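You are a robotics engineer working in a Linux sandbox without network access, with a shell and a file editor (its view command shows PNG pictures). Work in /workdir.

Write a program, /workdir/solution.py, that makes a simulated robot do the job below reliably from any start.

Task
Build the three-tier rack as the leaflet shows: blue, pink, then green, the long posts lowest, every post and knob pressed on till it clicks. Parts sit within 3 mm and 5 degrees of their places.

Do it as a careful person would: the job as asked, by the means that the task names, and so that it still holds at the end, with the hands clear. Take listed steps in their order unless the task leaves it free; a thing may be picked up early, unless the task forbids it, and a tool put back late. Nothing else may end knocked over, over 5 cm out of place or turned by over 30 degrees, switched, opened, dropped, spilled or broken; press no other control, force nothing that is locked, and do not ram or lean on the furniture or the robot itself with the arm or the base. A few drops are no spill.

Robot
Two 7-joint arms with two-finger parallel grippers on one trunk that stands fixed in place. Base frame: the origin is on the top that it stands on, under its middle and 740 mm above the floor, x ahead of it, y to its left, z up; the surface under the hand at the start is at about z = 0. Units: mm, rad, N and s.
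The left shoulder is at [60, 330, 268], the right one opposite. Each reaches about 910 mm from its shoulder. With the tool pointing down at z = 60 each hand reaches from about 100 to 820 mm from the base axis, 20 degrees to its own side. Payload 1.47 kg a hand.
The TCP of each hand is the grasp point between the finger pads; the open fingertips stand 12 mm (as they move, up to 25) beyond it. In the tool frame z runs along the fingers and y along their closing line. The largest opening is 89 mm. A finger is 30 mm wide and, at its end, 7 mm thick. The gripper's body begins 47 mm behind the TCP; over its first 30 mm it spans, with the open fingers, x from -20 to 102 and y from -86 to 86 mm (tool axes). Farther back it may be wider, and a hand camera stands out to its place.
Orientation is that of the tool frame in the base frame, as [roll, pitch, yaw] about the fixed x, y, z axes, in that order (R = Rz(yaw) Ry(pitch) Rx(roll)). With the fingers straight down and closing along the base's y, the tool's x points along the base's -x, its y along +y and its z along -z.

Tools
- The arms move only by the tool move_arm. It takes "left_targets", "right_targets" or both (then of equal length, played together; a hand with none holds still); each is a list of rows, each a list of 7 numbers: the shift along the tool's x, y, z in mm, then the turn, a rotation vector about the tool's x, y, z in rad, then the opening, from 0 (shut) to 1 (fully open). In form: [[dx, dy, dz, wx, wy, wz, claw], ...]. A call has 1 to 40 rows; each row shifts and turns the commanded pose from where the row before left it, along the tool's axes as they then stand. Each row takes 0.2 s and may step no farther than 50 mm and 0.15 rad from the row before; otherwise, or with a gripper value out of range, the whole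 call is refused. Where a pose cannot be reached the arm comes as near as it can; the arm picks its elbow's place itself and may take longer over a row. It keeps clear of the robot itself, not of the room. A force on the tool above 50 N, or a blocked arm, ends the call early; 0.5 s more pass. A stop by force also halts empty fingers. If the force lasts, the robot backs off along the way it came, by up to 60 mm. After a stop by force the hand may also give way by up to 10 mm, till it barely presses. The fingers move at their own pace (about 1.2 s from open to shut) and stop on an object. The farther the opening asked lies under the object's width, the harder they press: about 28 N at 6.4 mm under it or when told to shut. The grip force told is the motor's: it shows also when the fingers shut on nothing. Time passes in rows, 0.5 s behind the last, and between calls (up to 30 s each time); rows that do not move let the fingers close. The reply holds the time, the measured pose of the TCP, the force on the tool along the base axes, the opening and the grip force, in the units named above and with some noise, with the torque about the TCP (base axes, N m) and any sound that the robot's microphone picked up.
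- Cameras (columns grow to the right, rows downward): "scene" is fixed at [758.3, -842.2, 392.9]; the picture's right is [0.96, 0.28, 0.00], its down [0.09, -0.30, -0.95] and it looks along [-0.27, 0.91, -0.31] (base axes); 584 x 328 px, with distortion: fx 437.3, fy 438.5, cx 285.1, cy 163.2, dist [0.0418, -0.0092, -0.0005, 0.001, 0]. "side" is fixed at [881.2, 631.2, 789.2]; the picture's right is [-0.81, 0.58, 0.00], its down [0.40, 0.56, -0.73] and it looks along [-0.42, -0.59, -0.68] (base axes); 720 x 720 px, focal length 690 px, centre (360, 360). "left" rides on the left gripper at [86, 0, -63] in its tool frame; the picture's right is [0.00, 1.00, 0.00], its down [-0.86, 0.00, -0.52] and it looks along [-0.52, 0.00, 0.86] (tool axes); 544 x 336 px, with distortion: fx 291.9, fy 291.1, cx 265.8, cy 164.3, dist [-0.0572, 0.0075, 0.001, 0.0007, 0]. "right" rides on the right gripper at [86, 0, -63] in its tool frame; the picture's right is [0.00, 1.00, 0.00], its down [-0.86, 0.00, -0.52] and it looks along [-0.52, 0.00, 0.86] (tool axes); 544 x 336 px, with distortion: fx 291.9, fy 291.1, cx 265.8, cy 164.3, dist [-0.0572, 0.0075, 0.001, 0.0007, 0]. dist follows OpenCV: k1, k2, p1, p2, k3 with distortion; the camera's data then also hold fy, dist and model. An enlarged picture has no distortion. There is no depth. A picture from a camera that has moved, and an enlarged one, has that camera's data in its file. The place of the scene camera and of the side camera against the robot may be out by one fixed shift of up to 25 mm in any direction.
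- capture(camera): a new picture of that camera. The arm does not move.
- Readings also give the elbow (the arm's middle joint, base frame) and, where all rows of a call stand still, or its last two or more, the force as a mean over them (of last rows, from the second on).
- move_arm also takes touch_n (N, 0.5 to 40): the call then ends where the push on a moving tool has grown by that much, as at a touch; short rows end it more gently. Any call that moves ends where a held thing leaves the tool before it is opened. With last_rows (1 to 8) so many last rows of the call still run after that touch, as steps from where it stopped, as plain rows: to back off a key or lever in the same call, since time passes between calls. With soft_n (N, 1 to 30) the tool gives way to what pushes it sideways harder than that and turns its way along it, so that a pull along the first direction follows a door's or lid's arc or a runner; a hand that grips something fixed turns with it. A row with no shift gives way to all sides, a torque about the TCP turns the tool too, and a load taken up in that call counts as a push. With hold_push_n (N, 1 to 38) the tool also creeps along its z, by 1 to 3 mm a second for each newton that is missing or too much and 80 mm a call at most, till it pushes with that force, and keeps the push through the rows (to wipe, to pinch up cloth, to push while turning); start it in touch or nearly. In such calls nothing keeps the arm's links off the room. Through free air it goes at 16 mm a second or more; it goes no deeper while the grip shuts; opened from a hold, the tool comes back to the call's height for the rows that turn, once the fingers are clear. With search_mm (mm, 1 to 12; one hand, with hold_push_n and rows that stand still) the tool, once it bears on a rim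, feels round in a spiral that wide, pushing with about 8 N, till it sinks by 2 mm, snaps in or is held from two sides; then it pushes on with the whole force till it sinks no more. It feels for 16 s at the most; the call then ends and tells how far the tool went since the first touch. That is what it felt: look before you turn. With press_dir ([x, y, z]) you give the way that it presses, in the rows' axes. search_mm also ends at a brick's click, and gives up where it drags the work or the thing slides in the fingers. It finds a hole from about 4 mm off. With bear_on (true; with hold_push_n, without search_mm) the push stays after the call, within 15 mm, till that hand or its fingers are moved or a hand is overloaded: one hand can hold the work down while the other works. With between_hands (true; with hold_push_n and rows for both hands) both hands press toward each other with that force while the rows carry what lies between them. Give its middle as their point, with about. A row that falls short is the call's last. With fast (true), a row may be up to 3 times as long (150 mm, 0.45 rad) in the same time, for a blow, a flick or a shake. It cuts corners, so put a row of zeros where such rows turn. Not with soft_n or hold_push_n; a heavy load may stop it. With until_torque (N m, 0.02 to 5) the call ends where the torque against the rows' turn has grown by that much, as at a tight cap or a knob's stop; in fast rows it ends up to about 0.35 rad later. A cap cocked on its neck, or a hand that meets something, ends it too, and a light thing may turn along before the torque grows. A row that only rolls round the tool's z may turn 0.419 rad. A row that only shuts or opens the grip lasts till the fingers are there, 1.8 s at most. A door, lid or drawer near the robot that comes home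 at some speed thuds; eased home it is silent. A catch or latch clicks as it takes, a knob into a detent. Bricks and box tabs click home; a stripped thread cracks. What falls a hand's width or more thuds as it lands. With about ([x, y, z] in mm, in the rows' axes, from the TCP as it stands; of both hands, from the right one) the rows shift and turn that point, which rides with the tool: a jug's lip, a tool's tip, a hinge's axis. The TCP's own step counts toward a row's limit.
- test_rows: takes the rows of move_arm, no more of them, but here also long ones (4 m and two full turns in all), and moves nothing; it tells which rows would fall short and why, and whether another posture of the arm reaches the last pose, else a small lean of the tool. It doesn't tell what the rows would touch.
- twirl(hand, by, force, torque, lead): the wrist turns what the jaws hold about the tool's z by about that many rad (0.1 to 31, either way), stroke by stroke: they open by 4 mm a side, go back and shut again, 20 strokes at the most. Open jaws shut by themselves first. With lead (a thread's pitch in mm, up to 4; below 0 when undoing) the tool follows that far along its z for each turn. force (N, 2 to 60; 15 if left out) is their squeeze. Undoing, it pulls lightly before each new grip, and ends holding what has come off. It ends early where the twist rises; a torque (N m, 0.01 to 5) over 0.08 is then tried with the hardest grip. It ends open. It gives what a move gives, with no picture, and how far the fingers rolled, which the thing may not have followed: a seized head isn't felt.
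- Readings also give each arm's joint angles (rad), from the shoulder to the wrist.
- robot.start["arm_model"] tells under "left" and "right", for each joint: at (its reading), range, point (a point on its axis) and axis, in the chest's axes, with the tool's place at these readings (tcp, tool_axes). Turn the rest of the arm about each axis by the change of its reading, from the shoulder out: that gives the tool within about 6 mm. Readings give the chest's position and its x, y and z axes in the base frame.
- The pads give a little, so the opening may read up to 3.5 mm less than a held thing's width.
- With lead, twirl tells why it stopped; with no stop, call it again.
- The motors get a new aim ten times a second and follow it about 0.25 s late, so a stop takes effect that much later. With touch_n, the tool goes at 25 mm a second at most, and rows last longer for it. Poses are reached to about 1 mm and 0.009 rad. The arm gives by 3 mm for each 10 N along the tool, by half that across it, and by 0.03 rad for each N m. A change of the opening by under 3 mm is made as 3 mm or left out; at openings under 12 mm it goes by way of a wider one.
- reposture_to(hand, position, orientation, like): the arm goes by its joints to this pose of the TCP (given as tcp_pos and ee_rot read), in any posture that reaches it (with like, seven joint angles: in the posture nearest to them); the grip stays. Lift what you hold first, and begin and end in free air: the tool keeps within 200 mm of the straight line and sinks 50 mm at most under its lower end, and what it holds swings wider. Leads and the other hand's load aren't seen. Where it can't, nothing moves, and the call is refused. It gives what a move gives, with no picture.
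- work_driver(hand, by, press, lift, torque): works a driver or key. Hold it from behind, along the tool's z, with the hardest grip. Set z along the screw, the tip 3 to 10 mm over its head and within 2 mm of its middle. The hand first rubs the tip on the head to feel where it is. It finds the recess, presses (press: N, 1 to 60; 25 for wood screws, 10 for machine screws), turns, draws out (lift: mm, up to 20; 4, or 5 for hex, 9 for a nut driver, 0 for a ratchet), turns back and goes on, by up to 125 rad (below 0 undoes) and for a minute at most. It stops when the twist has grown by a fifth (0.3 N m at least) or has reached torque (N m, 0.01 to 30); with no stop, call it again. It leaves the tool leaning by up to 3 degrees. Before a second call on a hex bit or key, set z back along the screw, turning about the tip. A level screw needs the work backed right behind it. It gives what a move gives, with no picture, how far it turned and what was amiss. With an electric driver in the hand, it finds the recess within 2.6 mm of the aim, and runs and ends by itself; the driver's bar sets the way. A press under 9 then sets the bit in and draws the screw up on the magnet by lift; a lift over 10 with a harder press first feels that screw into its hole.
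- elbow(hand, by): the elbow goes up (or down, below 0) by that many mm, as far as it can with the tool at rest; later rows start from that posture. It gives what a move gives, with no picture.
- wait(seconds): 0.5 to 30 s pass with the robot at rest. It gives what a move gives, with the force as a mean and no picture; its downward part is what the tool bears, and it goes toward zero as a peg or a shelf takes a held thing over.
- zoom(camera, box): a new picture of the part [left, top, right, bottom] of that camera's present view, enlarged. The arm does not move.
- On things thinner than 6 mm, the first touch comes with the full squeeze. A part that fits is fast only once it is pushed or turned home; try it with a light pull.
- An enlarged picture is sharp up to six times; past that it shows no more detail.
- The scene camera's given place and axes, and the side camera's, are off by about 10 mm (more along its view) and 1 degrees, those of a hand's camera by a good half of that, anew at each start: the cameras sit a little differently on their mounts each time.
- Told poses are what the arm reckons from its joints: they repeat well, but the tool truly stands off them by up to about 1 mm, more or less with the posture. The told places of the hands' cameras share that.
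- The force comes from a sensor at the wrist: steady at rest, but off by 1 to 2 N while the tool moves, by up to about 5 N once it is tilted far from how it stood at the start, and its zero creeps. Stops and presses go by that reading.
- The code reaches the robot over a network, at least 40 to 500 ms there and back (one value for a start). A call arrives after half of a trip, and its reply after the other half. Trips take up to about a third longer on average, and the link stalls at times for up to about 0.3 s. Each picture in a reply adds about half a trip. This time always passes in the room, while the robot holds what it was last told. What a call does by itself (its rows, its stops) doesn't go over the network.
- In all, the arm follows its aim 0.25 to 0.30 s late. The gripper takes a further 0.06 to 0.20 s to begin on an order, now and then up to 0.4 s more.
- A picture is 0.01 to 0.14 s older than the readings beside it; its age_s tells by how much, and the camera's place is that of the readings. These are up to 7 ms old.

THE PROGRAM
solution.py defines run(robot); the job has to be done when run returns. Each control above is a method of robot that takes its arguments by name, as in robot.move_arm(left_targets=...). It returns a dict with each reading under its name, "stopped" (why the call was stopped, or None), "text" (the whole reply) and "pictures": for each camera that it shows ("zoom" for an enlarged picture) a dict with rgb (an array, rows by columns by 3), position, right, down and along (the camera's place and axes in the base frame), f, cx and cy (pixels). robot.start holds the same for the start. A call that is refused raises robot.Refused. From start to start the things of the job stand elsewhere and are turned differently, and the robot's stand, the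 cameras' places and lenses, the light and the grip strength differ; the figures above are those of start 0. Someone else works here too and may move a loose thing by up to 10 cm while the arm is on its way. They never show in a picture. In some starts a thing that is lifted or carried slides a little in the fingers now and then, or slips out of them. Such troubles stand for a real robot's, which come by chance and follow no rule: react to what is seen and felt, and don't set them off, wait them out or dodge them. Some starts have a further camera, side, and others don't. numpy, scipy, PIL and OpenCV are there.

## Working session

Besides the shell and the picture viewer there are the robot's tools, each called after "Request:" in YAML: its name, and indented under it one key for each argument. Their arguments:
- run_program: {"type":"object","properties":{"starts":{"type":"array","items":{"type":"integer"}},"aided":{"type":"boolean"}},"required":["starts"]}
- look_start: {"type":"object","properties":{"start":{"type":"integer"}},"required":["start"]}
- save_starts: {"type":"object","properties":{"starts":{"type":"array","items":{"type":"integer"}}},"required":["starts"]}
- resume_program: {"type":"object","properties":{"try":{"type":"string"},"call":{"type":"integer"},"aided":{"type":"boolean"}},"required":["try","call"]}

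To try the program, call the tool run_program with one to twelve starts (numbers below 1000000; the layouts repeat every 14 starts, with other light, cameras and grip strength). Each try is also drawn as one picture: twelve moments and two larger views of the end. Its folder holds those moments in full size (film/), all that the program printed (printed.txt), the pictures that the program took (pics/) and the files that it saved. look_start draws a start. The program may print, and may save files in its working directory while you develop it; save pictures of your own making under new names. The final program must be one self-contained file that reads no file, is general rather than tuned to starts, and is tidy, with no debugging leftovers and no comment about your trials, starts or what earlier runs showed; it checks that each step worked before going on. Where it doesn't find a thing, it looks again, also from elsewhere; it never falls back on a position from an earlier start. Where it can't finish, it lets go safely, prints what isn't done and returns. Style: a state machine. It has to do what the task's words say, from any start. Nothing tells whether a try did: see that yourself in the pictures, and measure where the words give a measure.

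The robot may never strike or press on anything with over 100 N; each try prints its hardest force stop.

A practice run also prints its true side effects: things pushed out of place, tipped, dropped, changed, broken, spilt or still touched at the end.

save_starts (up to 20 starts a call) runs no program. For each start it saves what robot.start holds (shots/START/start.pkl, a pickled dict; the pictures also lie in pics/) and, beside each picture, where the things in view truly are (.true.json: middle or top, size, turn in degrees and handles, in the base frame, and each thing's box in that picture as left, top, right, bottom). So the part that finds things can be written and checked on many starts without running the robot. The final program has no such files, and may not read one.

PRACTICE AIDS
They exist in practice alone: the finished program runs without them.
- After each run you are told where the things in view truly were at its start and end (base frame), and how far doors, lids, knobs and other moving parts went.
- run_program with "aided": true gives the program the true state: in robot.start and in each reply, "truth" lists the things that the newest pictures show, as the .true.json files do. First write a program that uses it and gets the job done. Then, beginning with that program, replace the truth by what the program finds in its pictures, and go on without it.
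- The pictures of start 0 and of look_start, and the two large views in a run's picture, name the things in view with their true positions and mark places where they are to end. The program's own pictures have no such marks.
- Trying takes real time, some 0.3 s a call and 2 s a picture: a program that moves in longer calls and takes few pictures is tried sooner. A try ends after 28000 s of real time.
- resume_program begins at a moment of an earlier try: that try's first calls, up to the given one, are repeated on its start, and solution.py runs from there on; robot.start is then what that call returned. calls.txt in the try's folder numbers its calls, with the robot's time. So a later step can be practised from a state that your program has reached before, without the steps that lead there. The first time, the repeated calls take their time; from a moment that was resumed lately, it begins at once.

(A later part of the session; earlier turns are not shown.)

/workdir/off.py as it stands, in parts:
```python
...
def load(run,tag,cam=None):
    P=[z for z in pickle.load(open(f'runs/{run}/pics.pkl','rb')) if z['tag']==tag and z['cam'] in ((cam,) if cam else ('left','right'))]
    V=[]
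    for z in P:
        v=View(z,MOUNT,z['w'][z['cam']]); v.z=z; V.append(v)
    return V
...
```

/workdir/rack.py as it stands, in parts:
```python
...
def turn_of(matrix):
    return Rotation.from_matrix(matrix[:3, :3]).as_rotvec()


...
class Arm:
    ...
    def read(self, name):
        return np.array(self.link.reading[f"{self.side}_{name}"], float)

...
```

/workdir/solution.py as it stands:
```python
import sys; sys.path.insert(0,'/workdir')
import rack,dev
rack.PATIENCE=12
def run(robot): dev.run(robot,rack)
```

```bash
cd /workdir && cat lg.py && python3 lg.py 014_start85 TROUBLE 9 6 | cut -c1-260; grep -h "LOWER" runs/014*/log.txt | awk '{ if ($(NF-0)!="") print }' | cut -c1-100 | awk '{k=$2; h=($2=="knob"||$2=="pink"||$2=="green")?$3:$4; if (h>3.5) print}'
```

```text
"""lg.py run k before [after] [q] : context of the k-th trouble (k int) or of time (t123) or pattern"""
import sys,re,glob
run=sorted(glob.glob(f'runs/*start{sys.argv[1]}' if '_' not in sys.argv[1] else 'runs/'+sys.argv[1].replace('_','_start')))[-1]
L=open(run+'/log.txt').read().split('\n'); k=sys.argv[2]; b=int(sys.argv[3]); a=int(sys.argv[4]) if len(sys.argv)>4 else 0
L=[l for l in L if not l.startswith((' view','== LOWER','== PLAN','== TAKE'))]
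if k.isdigit(): i=[i for i,l in enumerate(L) if l.startswith('!!')][int(k)]
elif k[0]=='t' and k[1].isdigit(): i=next(i for i,l in enumerate(L) if l.startswith(' t') and l[2].isdigit() and float(l.split()[0][1:])>=float(k[1:]))
else: i=next(i for i,l in enumerate(L) if k in l)
print('---',run)
for l in L[max(0,i-b):i+a+1]:
    if 'q' not in sys.argv[5:]: l=re.sub(r' q \[.*?\] e [0-9.]*','',l)
    l=re.sub(r"\{'stopped': .stopped in row (\d+) \(\w+ hand\): (.{0,48}).*",r'STOP\1 \2',l).replace('the force on the tool changed by as much as was ','touch')
    l=re.sub(r"\{'(seconds|touch_n)': [0-9.]+\}",'',l); l=re.sub(r'(-?\d+\.\d\d)\d',r'\1',l)
    l=re.sub(r' +',' ',l.replace(',','').replace('follow<','').replace('<g ',' ').replace('array','')).replace('[ ','[').replace(' ]',']')
    print(l[:700 if l.startswith('stock') else 230])
LOWER short post 7.1 False off [0.41 0.36 7.14] F [-0.1 -0.1 -0.2]
LOWER knob 10.8 False off [ 0.    0.39 10.75] F [-0.3  0.3  0.3]
LOWER pink 9.4 False off [ 0.25 -0.19  9.38] F [ 0.1  0.6 -0.6]
LOWER short post 8.9 False off [0.71 0.29 8.87] F [0.  0.4 0.2]
LOWER knob 10.4 False off [ 0.54  0.88 10.36] F [-0.1 -0.2  0.5]Traceback (most recent call last):
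  File "/workdir/lg.py", line 3, in <module>
    run=sorted(glob.glob(f'runs/*start{sys.argv[1]}' if '_' not in sys.argv[1] else 'runs/'+sys.argv[1].replace('_','_start')))[-1]
        ~~~~~~~~~~~~~~~~~~~~~~~~~~~~~~~~~~~~~~~~~~~~~~~~~~~~~~~~~~~~~~~~~~~~~~~~~~~~~~~~~~~~~~~~~~~~~~~~~~~~~~~~~~~~~~~~~~~~~~~^^^^
IndexError: list index out of range
```

View /workdir/runs/014_start85/film.png

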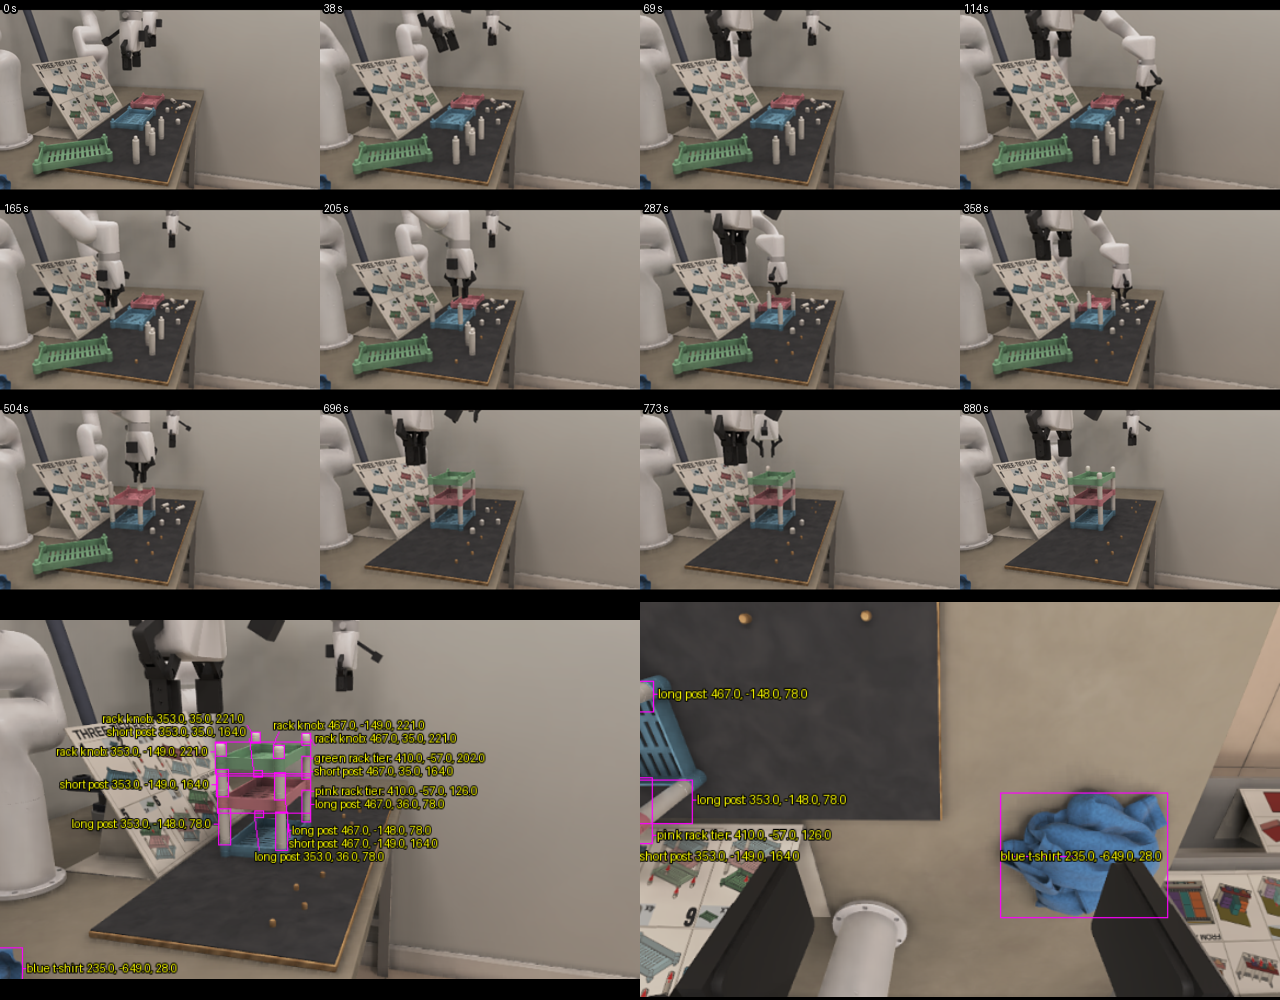

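```bash
cd /workdir && python3 lg.py 014_85 0 9 6 | cut -c1-260; grep -n "^stock" runs/014_start85/log.txt | cut -c1-200;  grep -n "== PICK" runs/014_start85/log.txt | cut -c1-200; python3 lg.py 014_89 0 5 1 | cut -c1-260; grep -n "^stock" runs/014_start89/log.txt | cut -c1-500
```

```text
--- runs/014_start85
 t266.6 r grip<release<fit_part 1 [467.2 35.3 112.1] [3.13 0.00 1.29] F [0.0 -0.4 0.0] w 33.6 0.1 
 t268.2 r move<go 5 [466.9 35.3 167.1] [3.13 0.00 1.29] F [-0.1 -0.3 -0.4] w 33.6 0.1 
== PICK ('left' 'pink' ([390.92 224.35 12.21]) 'merit 17.7' 18.0 'fitting_grasps' 'pitch 0.00')
 t272.3 r move<park 17 [469.2 -469.7 322.0] [3.13 0.00 0.0] F [-0.2 -0.4 0.1] w 33.6 0.1 
 t276.3 l move<travel 17 [333.7 223.4 154.2] [3.14 -0.00 -1.56] F [0.2 0.0 0.2] w 88.8 0.1 
 fit43 examine<pick pink [34] s 0.90 foot [390.32 224.18 12.27] d [-0.6 -0.17 0.06] turn [-0.17 -0.21 -0.03] axis [0.18 0.59 100.]
 t278.2 l move<travel 5 [333.6 223.2 80.3] [3.14 -0.00 -1.56] F [0.1 0.1 0.1] w 18.4 0.2 
 t280.7 l feel<pick 9 [333.3 223.0 44.3] [3.14 -0.00 -1.56] F [-0.2 0.1 0.5] w 18.4 0.1 
 t281.9 l grip<take<pick 1 [333.3 223.0 43.9] [3.14 -0.00 -1.56] F [-0.1 0.0 0.3] w 0.0 20.4 
!! TROUBLE the left hand did not get hold of the pink
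== RECOVER 
 t283.0 r rest<free_hands<recover 0 [469.3 -469.7 322.1] [3.13 0.00 0.0] F [-0.2 -0.3 -0.1] w 33.6 0.1 
 t284.2 r rest<free_hands<recover 0 [469.3 -469.7 322.1] [3.13 0.00 0.0] F [-0.2 -0.4 0.0] w 33.6 0.1 
 t285.6 l free_hands<recover 4 [333.0 223.4 84.1] [3.14 -0.00 -1.56] F [0.0 0.0 -0.1] w 0.0 20.5 
 t286.7 r rest<free_hands<recover 0 [469.3 -469.7 322.1] [3.13 0.00 0.0] F [-0.2 -0.3 0.0] w 33.6 0.0 
 t290.8 l move<park 17 [470.2 470.1 320.0] [-3.14 -0.00 -0.00] F [0.1 0.0 0.1] w 0.0 20.6 
62:stock 0 set() set() [('pink', [391.0, 224.0, 29.0], [0.0, 0.0, 1.0]), ('green', [342.0, -393.0, 29.0], [-0.0, 0.0, 1.0]), ('long post', [530.0, -386.0, 54.0], [0.0, 0.0, 1.0]), ('long post', [560.0
285:stock 0 {0, 1, 2, 3} {0, 1, 2, 3} [('pink', [351.0, 158.0, 29.0], [0.0, -0.0, 1.0]), ('green', [342.0, -393.0, 29.0], [-0.0, -0.0, 1.0]), ('short post', [510.0, 279.0, 22.0], [-0.5, 0.9, 0.0]), ('
64:== PICK ('left', 'short post', array([577.18, 221.59,  21.5 ]), 'merit 13.6', 34.0, 'moving_grasps', 'pitch 0.00')
79:== PICK ('left', 'short post', array([412.34,  98.17,  21.5 ]), 'merit 9.1', 34.0, 'moving_grasps', 'pitch 0.00')
94:== PICK ('right', 'long post', array([ 530.42, -386.13,   12.  ]), 'merit 18.0', 34.0, 'fitting_grasps', 'pitch 0.00')
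128:== PICK ('right', 'long post', array([ 560.42, -206.  ,   12.  ]), 'merit 18.0', 34.0, 'fitting_grasps', 'pitch 0.00')
161:== PICK ('right', 'long post', array([ 530.39, -266.03,   12.  ]), 'merit 18.0', 34.0, 'fitting_grasps', 'pitch 0.00')
194:== PICK ('right', 'long post', array([ 560.48, -326.04,   12.  ]), 'merit 18.0', 34.0, 'fitting_grasps', 'pitch 0.00')
229:== PICK ('left', 'pink', array([390.92, 224.35,  12.21]), 'merit 17.7', 18.0, 'fitting_grasps', 'pitch 0.00')
287:== PICK ('left', 'short post', array([524.97, 251.24,  21.5 ]), 'merit 15.3', 34.0, 'moving_grasps', 'pitch 0.00')
302:== PICK ('left', 'pink', array([350.51, 157.62,  11.87]), 'merit 17.7', 18.0, 'fitting_grasps', 'pitch -0.01')
344:== PICK ('left', 'short post', array([465.63, 269.87,  21.5 ]), 'merit 17.8', 34.0, 'fitting_grasps', 'pitch 0.00')
391:== PICK ('left', 'short post', array([586.36, 293.5 ,  21.5 ]), 'merit 17.7', 34.0, 'fitting_grasps', 'pitch 0.00')
442:== PICK ('left', 'short post', array([585.1 , 170.36,  21.5 ]), 'merit 17.2', 34.0, 'fitting_grasps', 'pitch 0.00')
492:== PICK ('left', 'short post', array([481.45, 147.87,  21.5 ]), 'merit 15.5', 34.0, 'fitting_grasps', 'pitch 0.00')
559:== PICK ('right', 'green', array([ 342.52, -392.51,   12.02]), 'merit 17.3', 18.0, 'fitting_grasps', 'pitch 0.00')
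602:== PICK ('right', 'knob', array([593.53, -48.67,  12.  ]), 'merit 18.0', 34.0, 'fitting_grasps', 'pitch 0.00')
636:== PICK ('left', 'knob', array([518.84, 100.18,  12.  ]), 'merit 15.6', 34.0, 'fitting_grasps', 'pitch 0.00')
671:== PICK ('right', 'knob', array([531.58, -73.69,  12.  ]), 'merit 12.7', 34.0, 'fitting_grasps', 'pitch -0.18')
706:== PICK ('right', 'knob', array([ 518.62, -167.62,   12.  ]), 'merit 8.2', 34.0, 'fitting_grasps', 'pitch -0.35')
--- runs/014_start89
 fit48 check_tier pink [45] s 0.90 foot [410.3 -6.93 108.22] d [-0.03 -0.39 0.22] turn [-0.09 -0.08 -0.06] axis [-0.14 0.16 100.]
== PICK ('right' 'short post' ([572.88 -69.49 21.5]) 'merit 17.8' 34.0 'fitting_grasps' 'pitch 0.00')
 t402.9 r move<travel 27 [573.4 -70.1 94.7] [3.13 0.00 1.12] F [0.1 -0.6 -0.3] w 33.8 0.1 
 fit49 fit_part<examine short post [46] s 0.00 foot [572.88 -69.49 21.5] d [-0. 0. 0.] turn [0. 0. 0.] axis [-43.51 -90.04 0.]
 fit50 fit_part<examine short post [46] s 0.00 foot [551.12 -114.51 21.5] d [0. 0. 0.] turn [-0. -0. -0.] axis [43.51 90.04 -0.]
!! TROUBLE the short post is not where it was
== RECOVER 
59:stock 0 set() set() [('pink', [404.0, 302.0, 29.0], [0.0, 0.0, 1.0]), ('green', [372.0, -349.0, 29.0], [0.0, 0.0, 1.0]), ('long post', [531.0, -216.0, 54.0], [0.0, 0.0, 1.0]), ('long post', [561.0, -156.0, 54.0], [0.0, 0.0, 1.0]), ('long post', [530.0, -336.0, 54.0], [0.0, 0.0, 1.0]), ('long post', [560.0, -276.0, 54.0], [0.0, 0.0, 1.0]), ('short post', [591.0, 230.0, 22.0], [0.8, -0.6, 0.0]), ('short post', [530.0, 141.0, 22.0], [0.8, -0.6, 0.0]), ('short post', [559.0, 187.0, 22.0], [0.9, 0
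325:stock 1 set() set() [('green', [372.0, -350.0, 30.0], [0.0, 0.0, 1.0]), ('short post', [591.0, 229.0, 22.0], [0.8, -0.6, 0.0]), ('short post', [509.0, -176.0, 22.0], [-0.5, -0.8, 0.0]), ('short post', [589.0, 118.0, 22.0], [0.3, 1.0, 0.0]), ('short post', [529.0, 140.0, 22.0], [0.8, -0.6, 0.0]), ('knob', [542.0, 6.0, 23.0], [0.0, 0.0, 1.0]), ('knob', [446.0, 194.0, 23.0], [0.0, 0.0, 1.0]), ('knob', [519.0, -58.0, 23.0], [0.0, 0.0, 1.0]), ('knob', [516.0, 91.0, 23.0], [0.0, 0.0, 1.0]), ('leaf
```

```bash
cd /workdir && cp rack.py solution.py && mkdir -p old/src_v3 && cp src/* old/src_v3/
```

```text
(no output)
```

Request:
run_program:
  starts: [92,93,95,100,102,108]

```text
start 92: the program ran to its end; ended at 906 s after 539 calls; force stops 0; side effects: none; picture: runs/015_start92/film.png
truly, at the start (base frame, mm): pink rack tier middle [390.0, 225.0, 30.0], turned 90.0 degrees; green rack tier middle [364.0, -404.0, 30.0], turned -59.0 degrees; long post middle [560.0, -205.0, 52.0], turned -90.0 degrees; long post middle [530.0, -265.0, 52.0], turned -90.0 degrees; long post middle [560.0, -325.0, 52.0], turned -90.0 degrees; long post middle [530.0, -385.0, 52.0], turned -90.0 degrees; short post middle [521.0, -87.0, 22.0], turned -94.0 degrees; short post middle [575.0, 52.0, 22.0], turned 132.0 degrees; short post middle [523.0, 108.0, 22.0], turned 52.0 degrees; short post middle [493.0, 165.0, 22.0], turned 9.0 degrees; rack knob middle [520.0, 46.0, 23.0], turned -28.0 degrees; rack knob middle [509.0, -26.0, 23.0], turned -25.0 degrees; rack knob middle [580.0, 93.0, 23.0], turned -100.0 degrees; rack knob middle [395.0, 73.0, 23.0], turned -27.0 degrees; blue rack tier middle [410.0, -55.0, 30.0], turned 90.0 degrees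; three-tier rack leaflet middle [170.0, 7.0, 133.0], turned 91.0 degrees
truly, at the end (base frame, mm): pink rack tier middle [409.0, -55.0, 126.0], turned -90.0 degrees; green rack tier middle [410.0, -55.0, 202.0], turned 90.0 degrees; long post middle [466.0, -147.0, 78.0], turned -91.0 degrees; long post middle [352.0, -146.0, 78.0], turned -91.0 degrees; long post middle [353.0, 38.0, 78.0], turned -91.0 degrees; long post middle [467.0, 37.0, 78.0], turned -91.0 degrees; short post middle [353.0, 37.0, 164.0], turned -175.0 degrees; short post middle [352.0, -147.0, 164.0], turned 154.0 degrees; short post middle [467.0, 37.0, 164.0], turned 177.0 degrees; short post middle [466.0, -147.0, 164.0], turned 175.0 degrees; rack knob middle [467.0, 36.0, 221.0], turned -73.0 degrees; rack knob middle [352.0, -147.0, 221.0], turned 30.0 degrees; rack knob middle [353.0, 37.0, 221.0], turned -158.0 degrees; rack knob middle [466.0, -148.0, 221.0], turned -27.0 degrees; blue t-shirt middle [235.0, -649.0, 28.0], its own corners (two of the hem, then the upper outer ends) [[298.0, -667.0, 2.0], [269.0, -580.0, 2.0], [239.0, -553.0, 1.0], [279.0, -731.0, 1.0]], the middle of its top edge [135.0, -628.0, 2.0], 20% lying open
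PICK: the short post is not where it was
The rack is built.

start 93: the program ran to its end; ended at 845 s after 464 calls; force stops 0; side effects: none; picture: runs/015_start93/film.png
truly, at the start (base frame, mm): pink rack tier middle [315.0, 380.0, 30.0], turned 163.0 degrees; green rack tier middle [361.0, -269.0, 30.0], turned 87.0 degrees; long post middle [560.0, -105.0, 52.0], turned -90.0 degrees; long post middle [530.0, -165.0, 52.0], turned -90.0 degrees; long post middle [560.0, -225.0, 52.0], turned -90.0 degrees; long post middle [530.0, -285.0, 52.0], turned -90.0 degrees; short post middle [470.0, 183.0, 22.0], turned 147.0 degrees; short post middle [379.0, 213.0, 22.0], turned -177.0 degrees; short post middle [535.0, 338.0, 22.0], turned -143.0 degrees; short post middle [447.0, 231.0, 22.0], turned -35.0 degrees; rack knob middle [418.0, -107.0, 23.0], turned 77.0 degrees; rack knob middle [505.0, -120.0, 23.0], turned 168.0 degrees; rack knob middle [579.0, 132.0, 23.0], turned 179.0 degrees; rack knob middle [543.0, -29.0, 23.0], turned 145.0 degrees; blue rack tier middle [410.0, 45.0, 30.0], turned 90.0 degrees; three-tier rack leaflet middle [166.0, 4.0, 133.0], turned 91.0 degrees
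truly, at the end (base frame, mm): pink rack tier middle [411.0, 43.0, 126.0], turned -90.0 degrees; green rack tier middle [412.0, 43.0, 202.0], turned -90.0 degrees; long post middle [353.0, -49.0, 78.0], turned -92.0 degrees; long post middle [468.0, 134.0, 78.0], turned -91.0 degrees; long post middle [467.0, -50.0, 78.0], turned -92.0 degrees; long post middle [354.0, 135.0, 78.0], turned -91.0 degrees; short post middle [353.0, -49.0, 164.0], turned 155.0 degrees; short post middle [469.0, 134.0, 164.0], turned 178.0 degrees; short post middle [467.0, -50.0, 164.0], turned 173.0 degrees; short post middle [355.0, 135.0, 164.0], turned 175.0 degrees; rack knob middle [469.0, 134.0, 221.0], turned 92.0 degrees; rack knob middle [354.0, -49.0, 221.0], turned -59.0 degrees; rack knob middle [355.0, 135.0, 221.0], turned 180.0 degrees; rack knob middle [468.0, -50.0, 221.0], turned -155.0 degrees; blue t-shirt middle [235.0, -549.0, 28.0], its own corners (two of the hem, then the upper outer ends) [[298.0, -567.0, 2.0], [269.0, -480.0, 2.0], [239.0, -453.0, 1.0], [279.0, -631.0, 1.0]], the middle of its top edge [135.0, -528.0, 2.0], 20% lying open
The rack is built.

start 95: the program ran to its end; ended at 1092 s after 552 calls; force stops 0; side effects: none; picture: runs/015_start95/film.png
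truly, at the start (base frame, mm): pink rack tier middle [338.0, 260.0, 30.0], turned -175.0 degrees; green rack tier middle [360.0, -400.0, 30.0], turned 122.0 degrees; long post middle [560.0, -205.0, 52.0], turned -90.0 degrees; long post middle [530.0, -265.0, 52.0], turned -90.0 degrees; long post middle [560.0, -325.0, 52.0], turned -90.0 degrees; long post middle [530.0, -385.0, 52.0], turned -90.0 degrees; short post middle [514.0, -131.0, 22.0], turned 134.0 degrees; short post middle [430.0, 98.0, 22.0], turned 78.0 degrees; short post middle [485.0, 274.0, 22.0], turned -21.0 degrees; short post middle [539.0, 108.0, 22.0], turned -111.0 degrees; rack knob middle [560.0, -163.0, 23.0], turned 46.0 degrees; rack knob middle [571.0, -11.0, 23.0], turned 6.0 degrees; rack knob middle [494.0, 100.0, 23.0], turned -135.0 degrees; rack knob middle [514.0, -51.0, 23.0], turned 23.0 degrees; blue rack tier middle [410.0, -55.0, 30.0], turned 90.0 degrees; black kit board middle [460.0, -55.0, 11.0], turned 90.0 degrees
truly, at the end (base frame, mm): pink rack tier middle [410.0, -57.0, 126.0], turned -91.0 degrees; green rack tier middle [410.0, -58.0, 202.0], turned -91.0 degrees; long post middle [466.0, -150.0, 78.0], turned -92.0 degrees; long post middle [355.0, 36.0, 78.0], turned -91.0 degrees; long post middle [469.0, 34.0, 78.0], turned -91.0 degrees; long post middle [352.0, -148.0, 78.0], turned -92.0 degrees; short post middle [469.0, 34.0, 164.0], turned -176.0 degrees; short post middle [355.0, 35.0, 164.0], turned 154.0 degrees; short post middle [466.0, -150.0, 164.0], turned 176.0 degrees; short post middle [352.0, -149.0, 164.0], turned 176.0 degrees; rack knob middle [466.0, -151.0, 221.0], turned 45.0 degrees; rack knob middle [352.0, -149.0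, 221.0], turned 5.0 degrees; rack knob middle [354.0, 35.0, 221.0], turned -134.0 degrees; rack knob middle [468.0, 33.0, 221.0], turned 67.0 degrees; blue t-shirt middle [235.0, -649.0, 28.0], its own corners (two of the hem, then the upper outer ends) [[298.0, -667.0, 2.0], [269.0, -580.0, 2.0], [239.0, -553.0, 1.0], [279.0, -731.0, 1.0]], the middle of its top edge [135.0, -628.0, 2.0], 20% lying open
FIT_TIER: the green slipped out of the right hand
The rack is built.

start 100: the program ran to its end; ended at 731 s after 468 calls; force stops 0; side effects: none; picture: runs/015_start100/film.png
truly, at the start (base frame, mm): pink rack tier middle [330.0, 367.0, 30.0], turned -14.0 degrees; green rack tier middle [356.0, -316.0, 30.0], turned -25.0 degrees; long post middle [560.0, -105.0, 52.0], turned -90.0 degrees; long post middle [530.0, -165.0, 52.0], turned -90.0 degrees; long post middle [560.0, -225.0, 52.0], turned -90.0 degrees; long post middle [530.0, -285.0, 52.0], turned -90.0 degrees; short post middle [560.0, 195.0, 42.0], turned -90.0 degrees; short post middle [494.0, 350.0, 22.0], turned 81.0 degrees; short post middle [424.0, 186.0, 22.0], turned -179.0 degrees; short post middle [560.0, 247.0, 22.0], turned -163.0 degrees; rack knob middle [495.0, 213.0, 23.0], turned 176.0 degrees; rack knob middle [391.0, -84.0, 23.0], turned 12.0 degrees; rack knob middle [553.0, -33.0, 23.0], turned 166.0 degrees; rack knob middle [557.0, 145.0, 23.0], turned 158.0 degrees; blue rack tier middle [410.0, 45.0, 30.0], turned 90.0 degrees; blue t-shirt middle [235.0, -549.0, 28.0], its own corners (two of the hem, then the upper outer ends) [[298.0, -567.0, 2.0], [269.0, -480.0, 2.0], [239.0, -453.0, 1.0], [279.0, -631.0, 1.0]], the middle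 of its top edge [135.0, -528.0, 2.0], 20% lying open
truly, at the end (base frame, mm): pink rack tier middle [411.0, 45.0, 126.0], turned 90.0 degrees; green rack tier middle [411.0, 45.0, 202.0], turned 90.0 degrees; long post middle [468.0, 137.0, 78.0], turned -91.0 degrees; long post middle [353.0, -47.0, 78.0], turned -91.0 degrees; long post middle [354.0, 137.0, 78.0], turned -90.0 degrees; long post middle [467.0, -47.0, 78.0], turned -91.0 degrees; short post middle [355.0, 138.0, 164.0], turned -89.0 degrees; short post middle [353.0, -46.0, 164.0], turned 153.0 degrees; short post middle [469.0, 137.0, 164.0], turned 176.0 degrees; short post middle [467.0, -47.0, 164.0], turned 173.0 degrees; rack knob middle [469.0, 137.0, 221.0], turned 177.0 degrees; rack knob middle [468.0, -47.0, 221.0], turned 161.0 degrees; rack knob middle [354.0, -46.0, 221.0], turned -149.0 degrees; rack knob middle [355.0, 138.0, 221.0], turned 143.0 degrees; blue t-shirt middle [235.0, -549.0, 28.0], its own corners (two of the hem, then the upper outer ends) [[298.0, -567.0, 2.0], [269.0, -480.0, 2.0], [239.0, -453.0, 1.0], [279.0, -631.0, 1.0]], the middle of its top edge [135.0, -528.0, 2.0], 20% lying open
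The rack is built.

start 102: the program ran to its end; ended at 910 s after 477 calls; force stops 0; side effects: none; picture: runs/015_start102/film.png
truly, at the start (base frame, mm): pink rack tier middle [390.0, 275.0, 30.0], turned 90.0 degrees; green rack tier middle [348.0, -353.0, 30.0], turned 76.0 degrees; long post middle [560.0, -155.0, 52.0], turned -90.0 degrees; long post middle [530.0, -215.0, 52.0], turned -90.0 degrees; long post middle [560.0, -275.0, 52.0], turned -90.0 degrees; long post middle [530.0, -335.0, 52.0], turned -90.0 degrees; short post middle [533.0, 136.0, 22.0], turned -127.0 degrees; short post middle [437.0, 134.0, 22.0], turned -161.0 degrees; short post middle [516.0, 91.0, 22.0], turned -26.0 degrees; short post middle [570.0, 312.0, 22.0], turned -66.0 degrees; rack knob middle [550.0, -113.0, 23.0], turned 99.0 degrees; rack knob middle [408.0, -154.0, 23.0], turned -84.0 degrees; rack knob middle [496.0, -186.0, 23.0], turned 164.0 degrees; rack knob middle [513.0, 282.0, 23.0], turned -178.0 degrees; blue rack tier middle [410.0, -5.0, 30.0], turned 90.0 degrees; three-tier rack leaflet middle [165.0, 3.0, 133.0], turned 92.0 degrees
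truly, at the end (base frame, mm): pink rack tier middle [411.0, -5.0, 126.0], turned -90.0 degrees; green rack tier middle [411.0, -6.0, 202.0], turned -90.0 degrees; long post middle [354.0, 87.0, 78.0], turned -92.0 degrees; long post middle [468.0, 87.0, 78.0], turned -90.0 degrees; long post middle [353.0, -97.0, 78.0], turned -91.0 degrees; long post middle [467.0, -97.0, 78.0], turned -91.0 degrees; short post middle [354.0, 87.0, 164.0], turned 177.0 degrees; short post middle [353.0, -97.0, 164.0], turned 176.0 degrees; short post middle [467.0, -98.0, 164.0], turned 174.0 degrees; short post middle [468.0, 86.0, 164.0], turned 172.0 degrees; rack knob middle [467.0, -98.0, 221.0], turned 174.0 degrees; rack knob middle [469.0, 86.0, 221.0], turned 81.0 degrees; rack knob middle [353.0, -97.0, 221.0], turned 164.0 degrees; rack knob middle [355.0, 87.0, 221.0], turned -177.0 degrees; blue t-shirt middle [235.0, -599.0, 28.0], its own corners (two of the hem, then the upper outer ends) [[298.0, -617.0, 2.0], [269.0, -530.0, 2.0], [239.0, -503.0, 1.0], [279.0, -681.0, 1.0]], the middle of its top edge [135.0, -578.0, 2.0], 20% lying open
The rack is built.

start 108: the program ran to its end; ended at 805 s after 440 calls; force stops 0; side effects: none; picture: runs/015_start108/film.png
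truly, at the start (base frame, mm): pink rack tier middle [341.0, 303.0, 30.0], turned -3.0 degrees; green rack tier middle [345.0, -300.0, 30.0], turned 178.0 degrees; long post middle [560.0, -155.0, 52.0], turned -90.0 degrees; long post middle [530.0, -215.0, 52.0], turned -90.0 degrees; long post middle [560.0, -275.0, 52.0], turned -90.0 degrees; long post middle [530.0, -335.0, 52.0], turned -90.0 degrees; short post middle [587.0, 287.0, 22.0], turned -130.0 degrees; short post middle [372.0, 186.0, 22.0], turned 102.0 degrees; short post middle [527.0, 263.0, 22.0], turned 117.0 degrees; short post middle [544.0, 145.0, 21.0], turned -172.0 degrees; rack knob middle [531.0, 49.0, 23.0], turned 2.0 degrees; rack knob middle [583.0, -81.0, 23.0], turned 127.0 degrees; rack knob middle [447.0, 163.0, 23.0], turned -87.0 degrees; rack knob middle [527.0, -66.0, 23.0], turned 80.0 degrees; blue rack tier middle [410.0, -5.0, 30.0], turned 90.0 degrees; black kit board middle [460.0, -5.0, 11.0], turned 90.0 degrees
truly, at the end (base frame, mm): pink rack tier middle [410.0, -4.0, 126.0], turned 90.0 degrees; green rack tier middle [411.0, -4.0, 202.0], turned 90.0 degrees; long post middle [467.0, 88.0, 78.0], turned -91.0 degrees; long post middle [353.0, -96.0, 78.0], turned -90.0 degrees; long post middle [467.0, -96.0, 78.0], turned -90.0 degrees; long post middle [353.0, 88.0, 78.0], turned -91.0 degrees; short post middle [467.0, -96.0, 164.0], turned 176.0 degrees; short post middle [354.0, 88.0, 164.0], turned 177.0 degrees; short post middle [353.0, -96.0, 164.0], turned 154.0 degrees; short post middle [468.0, 88.0, 164.0], turned 152.0 degrees; rack knob middle [354.0, 88.0, 221.0], turned -43.0 degrees; rack knob middle [353.0, -96.0, 221.0], turned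 127.0 degrees; rack knob middle [468.0, 88.0, 221.0], turned 153.0 degrees; rack knob middle [467.0, -96.0, 221.0], turned 125.0 degrees; blue t-shirt middle [235.0, -599.0, 28.0], its own corners (two of the hem, then the upper outer ends) [[298.0, -617.0, 2.0], [269.0, -530.0, 2.0], [239.0, -503.0, 1.0], [279.0, -681.0, 1.0]], the middle of its top edge [135.0, -578.0, 2.0], 20% lying open
The rack is built.
```

View /workdir/start0/pics/000_side.png

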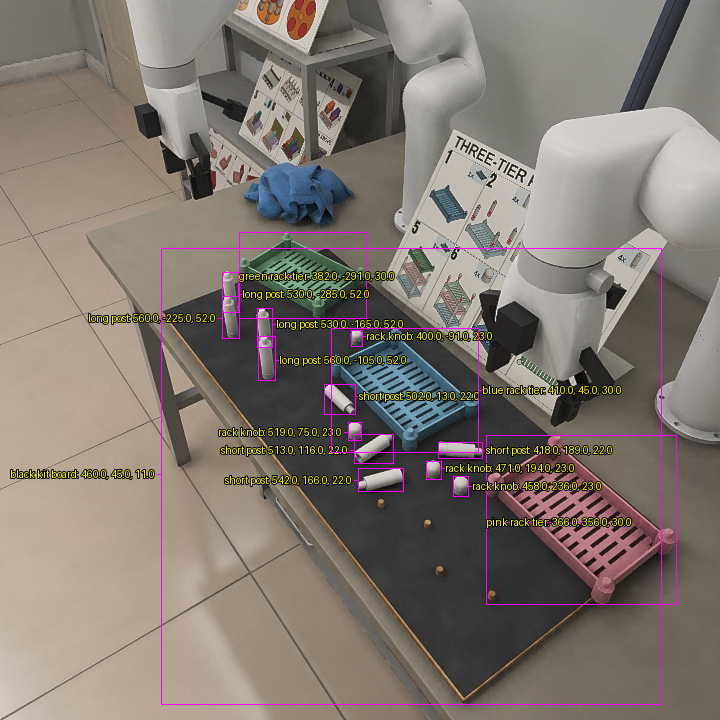

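```bash
cd /workdir && cat > t12.py <<'EOF'
import pickle,glob,sys,numpy as np
from rack import *
for d in sorted(glob.glob(f'runs/{sys.argv[1]}*/fits.pkl')):
    F=pickle.load(open(d,'rb')); out=[]; p0=None
    for f in F:
        if f['who'].startswith('track_rack') and f['ranges']:
            P=f['result'].pose
            if p0 is None: p0=P
            out.append('%s(%.1f %.1f %.1f)'%(f['who'][11:12],*(P[:2,3]-p0[:2,3]),np.degrees(turn_of(inv(p0)@P)[2])))
    print(d[5:17],' '.join(out))
EOF
python3 t12.py 014; python3 -c "
import json;d=json.load(open('/workdir/shots/0/pics/000_side.true.json'));print(str(d)[:1500])"
```

```text
014_start85/ a(0.0 0.0 0.0) a(-0.1 -0.3 0.0) a(-0.5 -1.0 -0.0) a(-0.4 -1.3 -0.2) f(0.0 -1.5 -0.1) a(-0.2 -1.2 -0.0) a(0.3 -1.2 0.0) a(0.1 -1.2 0.1) a(0.2 -1.1 -0.1) a(0.3 -0.8 -0.1) f(0.3 -0.2 -0.2) a(-0.6 -0.6 -0.2) a(-1.3 -1.1 -0.1) a(0.2 -1.1 -0.0) a(0.6 -2.0 0.2) a(0.7 -1.5 0.2) i(0.3 -2.2 -0.1)
014_start87/ a(0.0 0.0 -0.0) a(-0.1 0.1 -0.0) a(-0.3 0.2 -0.1) a(-0.3 0.4 -0.0) f(-0.2 0.6 -0.2) a(-0.4 1.1 -0.4) a(-0.1 0.9 -0.3) a(-0.1 1.0 -0.2) a(0.3 0.4 -0.3) f(-0.1 1.9 -0.3) a(0.1 1.4 -0.4) a(-0.2 1.5 -0.3) a(0.0 1.0 -0.2) a(-0.1 0.9 0.1) i(0.0 0.9 -0.4)
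014_start89/ a(0.0 0.0 0.0) a(-0.1 -0.6 0.1) a(-0.2 -0.8 -0.1) a(-0.4 -1.2 0.0) f(-0.2 -1.4 -0.1) a(-0.1 -1.1 -0.2) a(0.1 -1.2 -0.3) a(0.1 -1.0 -0.1) a(0.1 -0.7 -0.4) f(-0.3 -0.5 -0.2) a(-0.6 -1.3 -0.0) a(-0.0 -1.1 -0.1) a(0.1 -1.5 -0.1) a(-0.6 -1.0 -0.1) i(-0.4 -1.8 -0.0)
014_start90/ a(0.0 0.0 0.0) a(-0.2 -0.6 -0.2) a(-0.3 -0.2 -0.1) a(-0.6 -0.1 -0.0) f(-0.4 0.2 -0.1) a(-0.4 0.1 -0.2) a(-0.2 0.1 -0.1) a(-0.5 0.2 -0.1) a(-0.7 0.3 -0.4) f(-0.3 1.9 -0.2) a(-0.8 0.6 -0.0) a(-0.9 0.3 0.0) a(-1.0 -0.2 -0.2) a(-1.2 0.4 -0.4) i(-0.7 0.9 -0.1)
014_start91/ a(0.0 0.0 -0.0) a(0.2 -0.2 -0.1) a(0.8 -0.6 -0.2) a(0.5 -1.2 -0.4) f(1.3 -1.8 -0.4) a(1.3 -1.4 -0.5) a(1.0 -1.4 -0.3) a(1.0 -1.2 -0.3) a(1.4 -1.1 -0.1) a(0.9 -2.0 -0.3) f(1.3 -1.1 -0.4) a(1.2 -0.4 -0.4) a(1.1 -0.4 -0.4) a(1.3 -0.7 -0.5) a(1.3 -0.6 -0.4) a(1.6 -0.4 -0.3) i(2.0 -1.2 -0.5)
{'time_s': 0.0, 'things': [{'name': 'pink rack tier', 'centre': [366.0, 356.0, 30.0], 'size': [205.0, 135.0, 36.0], 'yaw': -90.0, 'tilt': 0, 'foot_top_z': [12.0, 48.0], 'box': [486, 435, 676, 604]}, {'name': 'green rack tier', 'centre': [382.0, -291.0, 30.0], 'size': [205.0, 135.0, 36.0], 'yaw': 105.0, 'tilt': 0, 'foot_top_z': [12.0, 48.0], 'box': [239, 232, 366, 318]}, {'name': 'long post', 'centre': [560.0, -105.0, 52.0], 'size': [19.0, 19.0, 80.0], 'yaw': -90.0, 'tilt': 0, 'foot_top_z': [12.0, 92.0], 'box': [258, 336, 275, 380]}, {'name': 'long post', 'centre': [530.0, -165.0, 52.0], 'size': [19.0, 19.0, 80.0], 'yaw': -90.0, 'tilt': 0, 'foot_top_z': [12.0, 92.0], 'box': [257, 308, 272, 347]}, {'name': 'long post', 'centre': [560.0, -225.0, 52.0], 'size': [19.0, 19.0, 80.0], 'yaw': -90.0, 'tilt': 0, 'foot_top_z': [12.0, 92.0], 'box': [222, 296, 239, 338]}, {'name': 'long post', 'centre': [530.0, -285.0, 52.0], 'size': [19.0, 19.0, 80.0], 'yaw':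 -90.0, 'tilt': 0, 'foot_top_z': [12.0, 92.0], 'box': [222, 272, 238, 312]}, {'name': 'short post', 'centre': [542.0, 166.0, 22.0], 'size': [19.0, 19.0, 60.0], 'yaw': -17.0, 'tilt': 90, 'foot_top_z': [12.0, 31.0], 'box': [358, 468, 403, 491]}, {'name': 'short post', 'centre': [502.0, 13.0, 22.0], 'size': [19.0, 19.0, 60.0], 'yaw': 93.0, 'tilt': 90, 'foot_top_z': [12.0, 31.0], 'box': [324, 384, 355, 414]}, {'name': 'short post', 'centre': [418.0, 189.0, 22.0], 'size': [19.0, 19.0, 60.0], 'yaw': 139.0, 'tilt': 90, 'foot_top_z': [12.0, 3
```

```bash
cd /workdir && for f in runs/0{07,08,11,12,13,14}*/log.txt; do grep -B1 "slipped out" $f | grep -v "^--" | cut -c1-130 | sed "s#^#${f:5:11} #" ; done 2>/dev/null | tail -50; ls runs/015_start95 runs/015_start95/pics | head -20; head -5 runs/015_start95/calls.txt | cut -c1-200
```

```text
011_start59  t758.5 r follow<travel<hand_over 27  [509.5, -6.8, 215.7] [-3.138, 0.347, 0.208] F [-0.9, -0.2, 0.1] w 0.0 22.4 q [1.1, 0.8, -0.9
011_start59 !! TROUBLE the short post slipped out of the right hand
011_start67  t420.7 l follow<go<pick 5  [455.9, 284.0, 77.7] [-3.14, 0.005, -0.351] F [-0.1, 0.5, -0.4] w 0.0 15.3 q [0.4, 0.0, -0.3, 2.5, 0.0
011_start67 !! TROUBLE the short post slipped out of the left hand
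012_start58  t354.7 l move<follow<travel 33  [460.2, 323.8, 122.6] [2.683, 0.396, 0.673] F [0.5, 0.1, 0.1] w 0.0 22.7 q [0.0, 0.1, -0.3, 2.4, 
012_start58 !! TROUBLE the short post slipped out of the left hand
012_start67  t263.9 r move<follow<travel 22  [471.3, -244.1, 220.9] [-3.142, 0.007, 1.3] F [-0.7, 0.0, -1.0] w 0.0 22.6 q [0.4, -0.2, -0.2, 2.
012_start67 !! TROUBLE the long post slipped out of the right hand
012_start67  t591.5 r move<follow<travel 21  [450.1, 148.6, 242.8] [-2.41, -0.056, 0.075] F [-0.7, 0.6, -1.3] w 0.0 22.9 q [0.6, 0.2, 0.2, 2.0
012_start67 !! TROUBLE the short post slipped out of the right hand
012_start67  t830.9 r move<follow<travel 20  [456.7, 110.4, 221.5] [-2.773, -0.234, 0.541] F [-0.8, 0.4, -1.7] w 0.0 23.3 q [0.8, 0.2, -0.1, 1
012_start67 !! TROUBLE the short post slipped out of the right hand
013_start70  t406.4 r move<follow<travel 19  [534.7, -119.0, 203.8] [3.138, 0.003, 1.307] F [-0.3, 0.1, 0.0] w 0.0 22.7 q [0.5, 0.2, -0.1, 1.9
013_start70 !! TROUBLE the long post slipped out of the right hand
013_start70  t793.5 l move<follow<go 5  [548.9, 120.9, 78.6] [-3.141, 0.18, 0.08] F [-0.9, -0.1, 0.7] w 0.0 15.4 q [0.3, 0.5, 0.1, 1.8, 0.1, 1
013_start70 !! TROUBLE the short post slipped out of the left hand
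013_start74  t645.0 l move<follow<travel 18  [473.4, 227.9, 175.8] [-3.061, -0.6, -1.693] F [0.0, 0.6, -0.5] w 0.0 22.8 q [-0.1, -0.1, 0.1, 2.
013_start74 !! TROUBLE the short post slipped out of the left hand
013_start75  t258.0 r move<follow<travel 10  [447.5, -160.3, 144.9] [-3.14, -0.003, 1.305] F [0.2, 0.0, -0.2] w 0.0 22.5 q [0.4, -0.0, -0.0, 2
013_start75 !! TROUBLE the long post slipped out of the right hand
runs/015_start95:
calls.txt
film
film.png
pics
printed.txt
solution.py

runs/015_start95/pics:
000_left.json
000_left.png
000_right.json
000_right.png
000_scene.json
000_scene.png
000_side.json
000_side.png
001_left.json
001_left.png
002_right.json
1 0.2 s capture
2 0.8 s capture
3 8.2 s move_arm
4 15.3 s move_arm
5 17.1 s reposture_to
```

View /workdir/runs/015_start95/film.png

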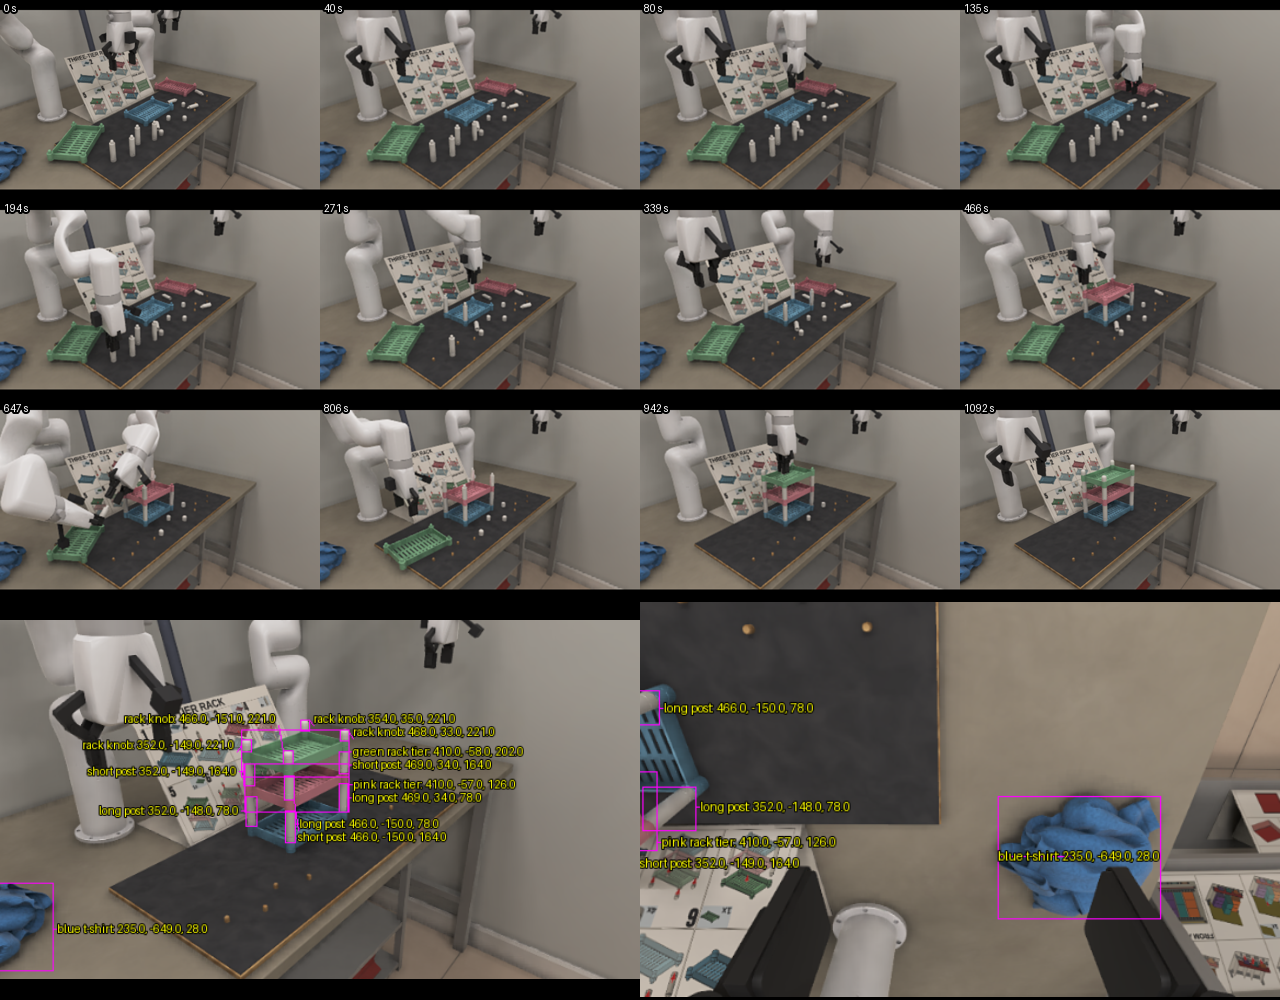

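```bash
cd /workdir && cat > t13.py <<'EOF'
import glob,re,numpy as np
for f in sorted(glob.glob('runs/0*/log.txt')):
    L=open(f).read().split('\n')
    for i,l in enumerate(L):
        if 'slipped out' in l and l.startswith('!!'):
            mv=[m for m in L[:i] if m.startswith(' t')][-2:]
            pos=[re.search(r'\[[^\]]*\]',m).group(0) for m in mv]
            st=[m for m in L[i:] if m.startswith('stock')][:1]
            name=l.split('the ')[1].split(' slipped')[0]
            near=''
            if st:
                try:
                    S=eval(st[0][st[0].index('[('):]); p=np.array(eval(pos[0]))
                    near=min((s for s in S if s[0]==name),key=lambda s:np.linalg.norm(np.array(s[1][:2])-p[:2]))
                except Exception as e: near=str(e)
            print(f[5:16],name,mv[1].split()[2],pos,'->',near,mv[1][mv[1].find('{'):][:110] if '{' in mv[1] else '')
EOF
python3 t13.py
```

```text
011_start59 short post follow<travel<hand_over ['[509.3, -7.4, 80.4]', '[509.5, -6.8, 215.7]'] -> ('short post', [516.0, -7.0, 21.0], [0.9, 0.3, 0.0]) {'stopped': 'stopped in row 5 (right hand): the held thing left the tool; the commanded pose is now the measur
011_start67 short post follow<go<pick ['[455.8, 283.8, 41.9]', '[455.9, 284.0, 77.7]'] -> ('short post', [475.0, 276.0, 23.0], [0.9, -0.3, 0.0]) {'stopped': 'stopped in row 5 (left hand): the held thing left the tool; the commanded pose is now the measure
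012_start58 short post move<follow<travel ['[488.5, 320.7, 77.3]', '[460.2, 323.8, 122.6]'] -> ('short post', [450.0, 269.0, 22.0], [0.9, 0.4, 0.0]) {'stopped': 'stopped in row 24 (left hand): the held thing left the tool; the commanded pose is now the measur
012_start67 long post move<follow<travel ['[529.6, -385.0, 121.5]', '[471.3, -244.1, 220.9]'] -> ('long post', [560.0, -325.0, 54.0], [0.0, 0.0, 1.0]) {'stopped': 'stopped in row 9 (right hand): the held thing left the tool; the commanded pose is now the measur
012_start67 short post move<follow<travel ['[470.2, 470.6, 320.7]', '[450.1, 148.6, 242.8]'] -> ('short post', [445.0, 228.0, 22.0], [0.0, -1.0, 0.0]) {'stopped': 'stopped in row 5 (right hand): the held thing left the tool; the commanded pose is now the measur
012_start67 short post move<follow<travel ['[469.1, 470.8, 319.7]', '[456.7, 110.4, 221.5]'] -> ('short post', [428.0, 158.0, 22.0], [-0.2, -1.0, 0.0]) {'stopped': 'stopped in row 10 (right hand): the held thing left the tool; the commanded pose is now the measu
013_start70 long post move<follow<travel ['[562.0, -226.3, 124.2]', '[534.7, -119.0, 203.8]'] -> ('long post', [554.0, -196.0, 54.0], [0.0, 0.0, 1.0]) {'stopped': 'stopped in row 7 (right hand): the held thing left the tool; the commanded pose is now the measur
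013_start70 short post move<follow<go ['[548.7, 120.6, 42.4]', '[548.9, 120.9, 78.6]'] -> ('short post', [515.0, 118.0, 22.0], [-1.0, -0.1, 0.0]) {'stopped': 'stopped in row 5 (left hand): the held thing left the tool; the commanded pose is now the measure
013_start74 short post move<follow<travel ['[561.5, 64.0, 75.9]', '[473.4, 227.9, 175.8]'] -> ('short post', [581.0, 107.0, 22.0], [-0.6, -0.8, 0.0]) {'stopped': 'stopped in row 11 (left hand): the held thing left the tool; the commanded pose is now the measur
013_start75 long post move<follow<travel ['[528.7, -214.1, 122.7]', '[447.5, -160.3, 144.9]'] ->  {'stopped': 'stopped in row 5 (right hand): the held thing left the tool; the commanded pose is now the measur
```

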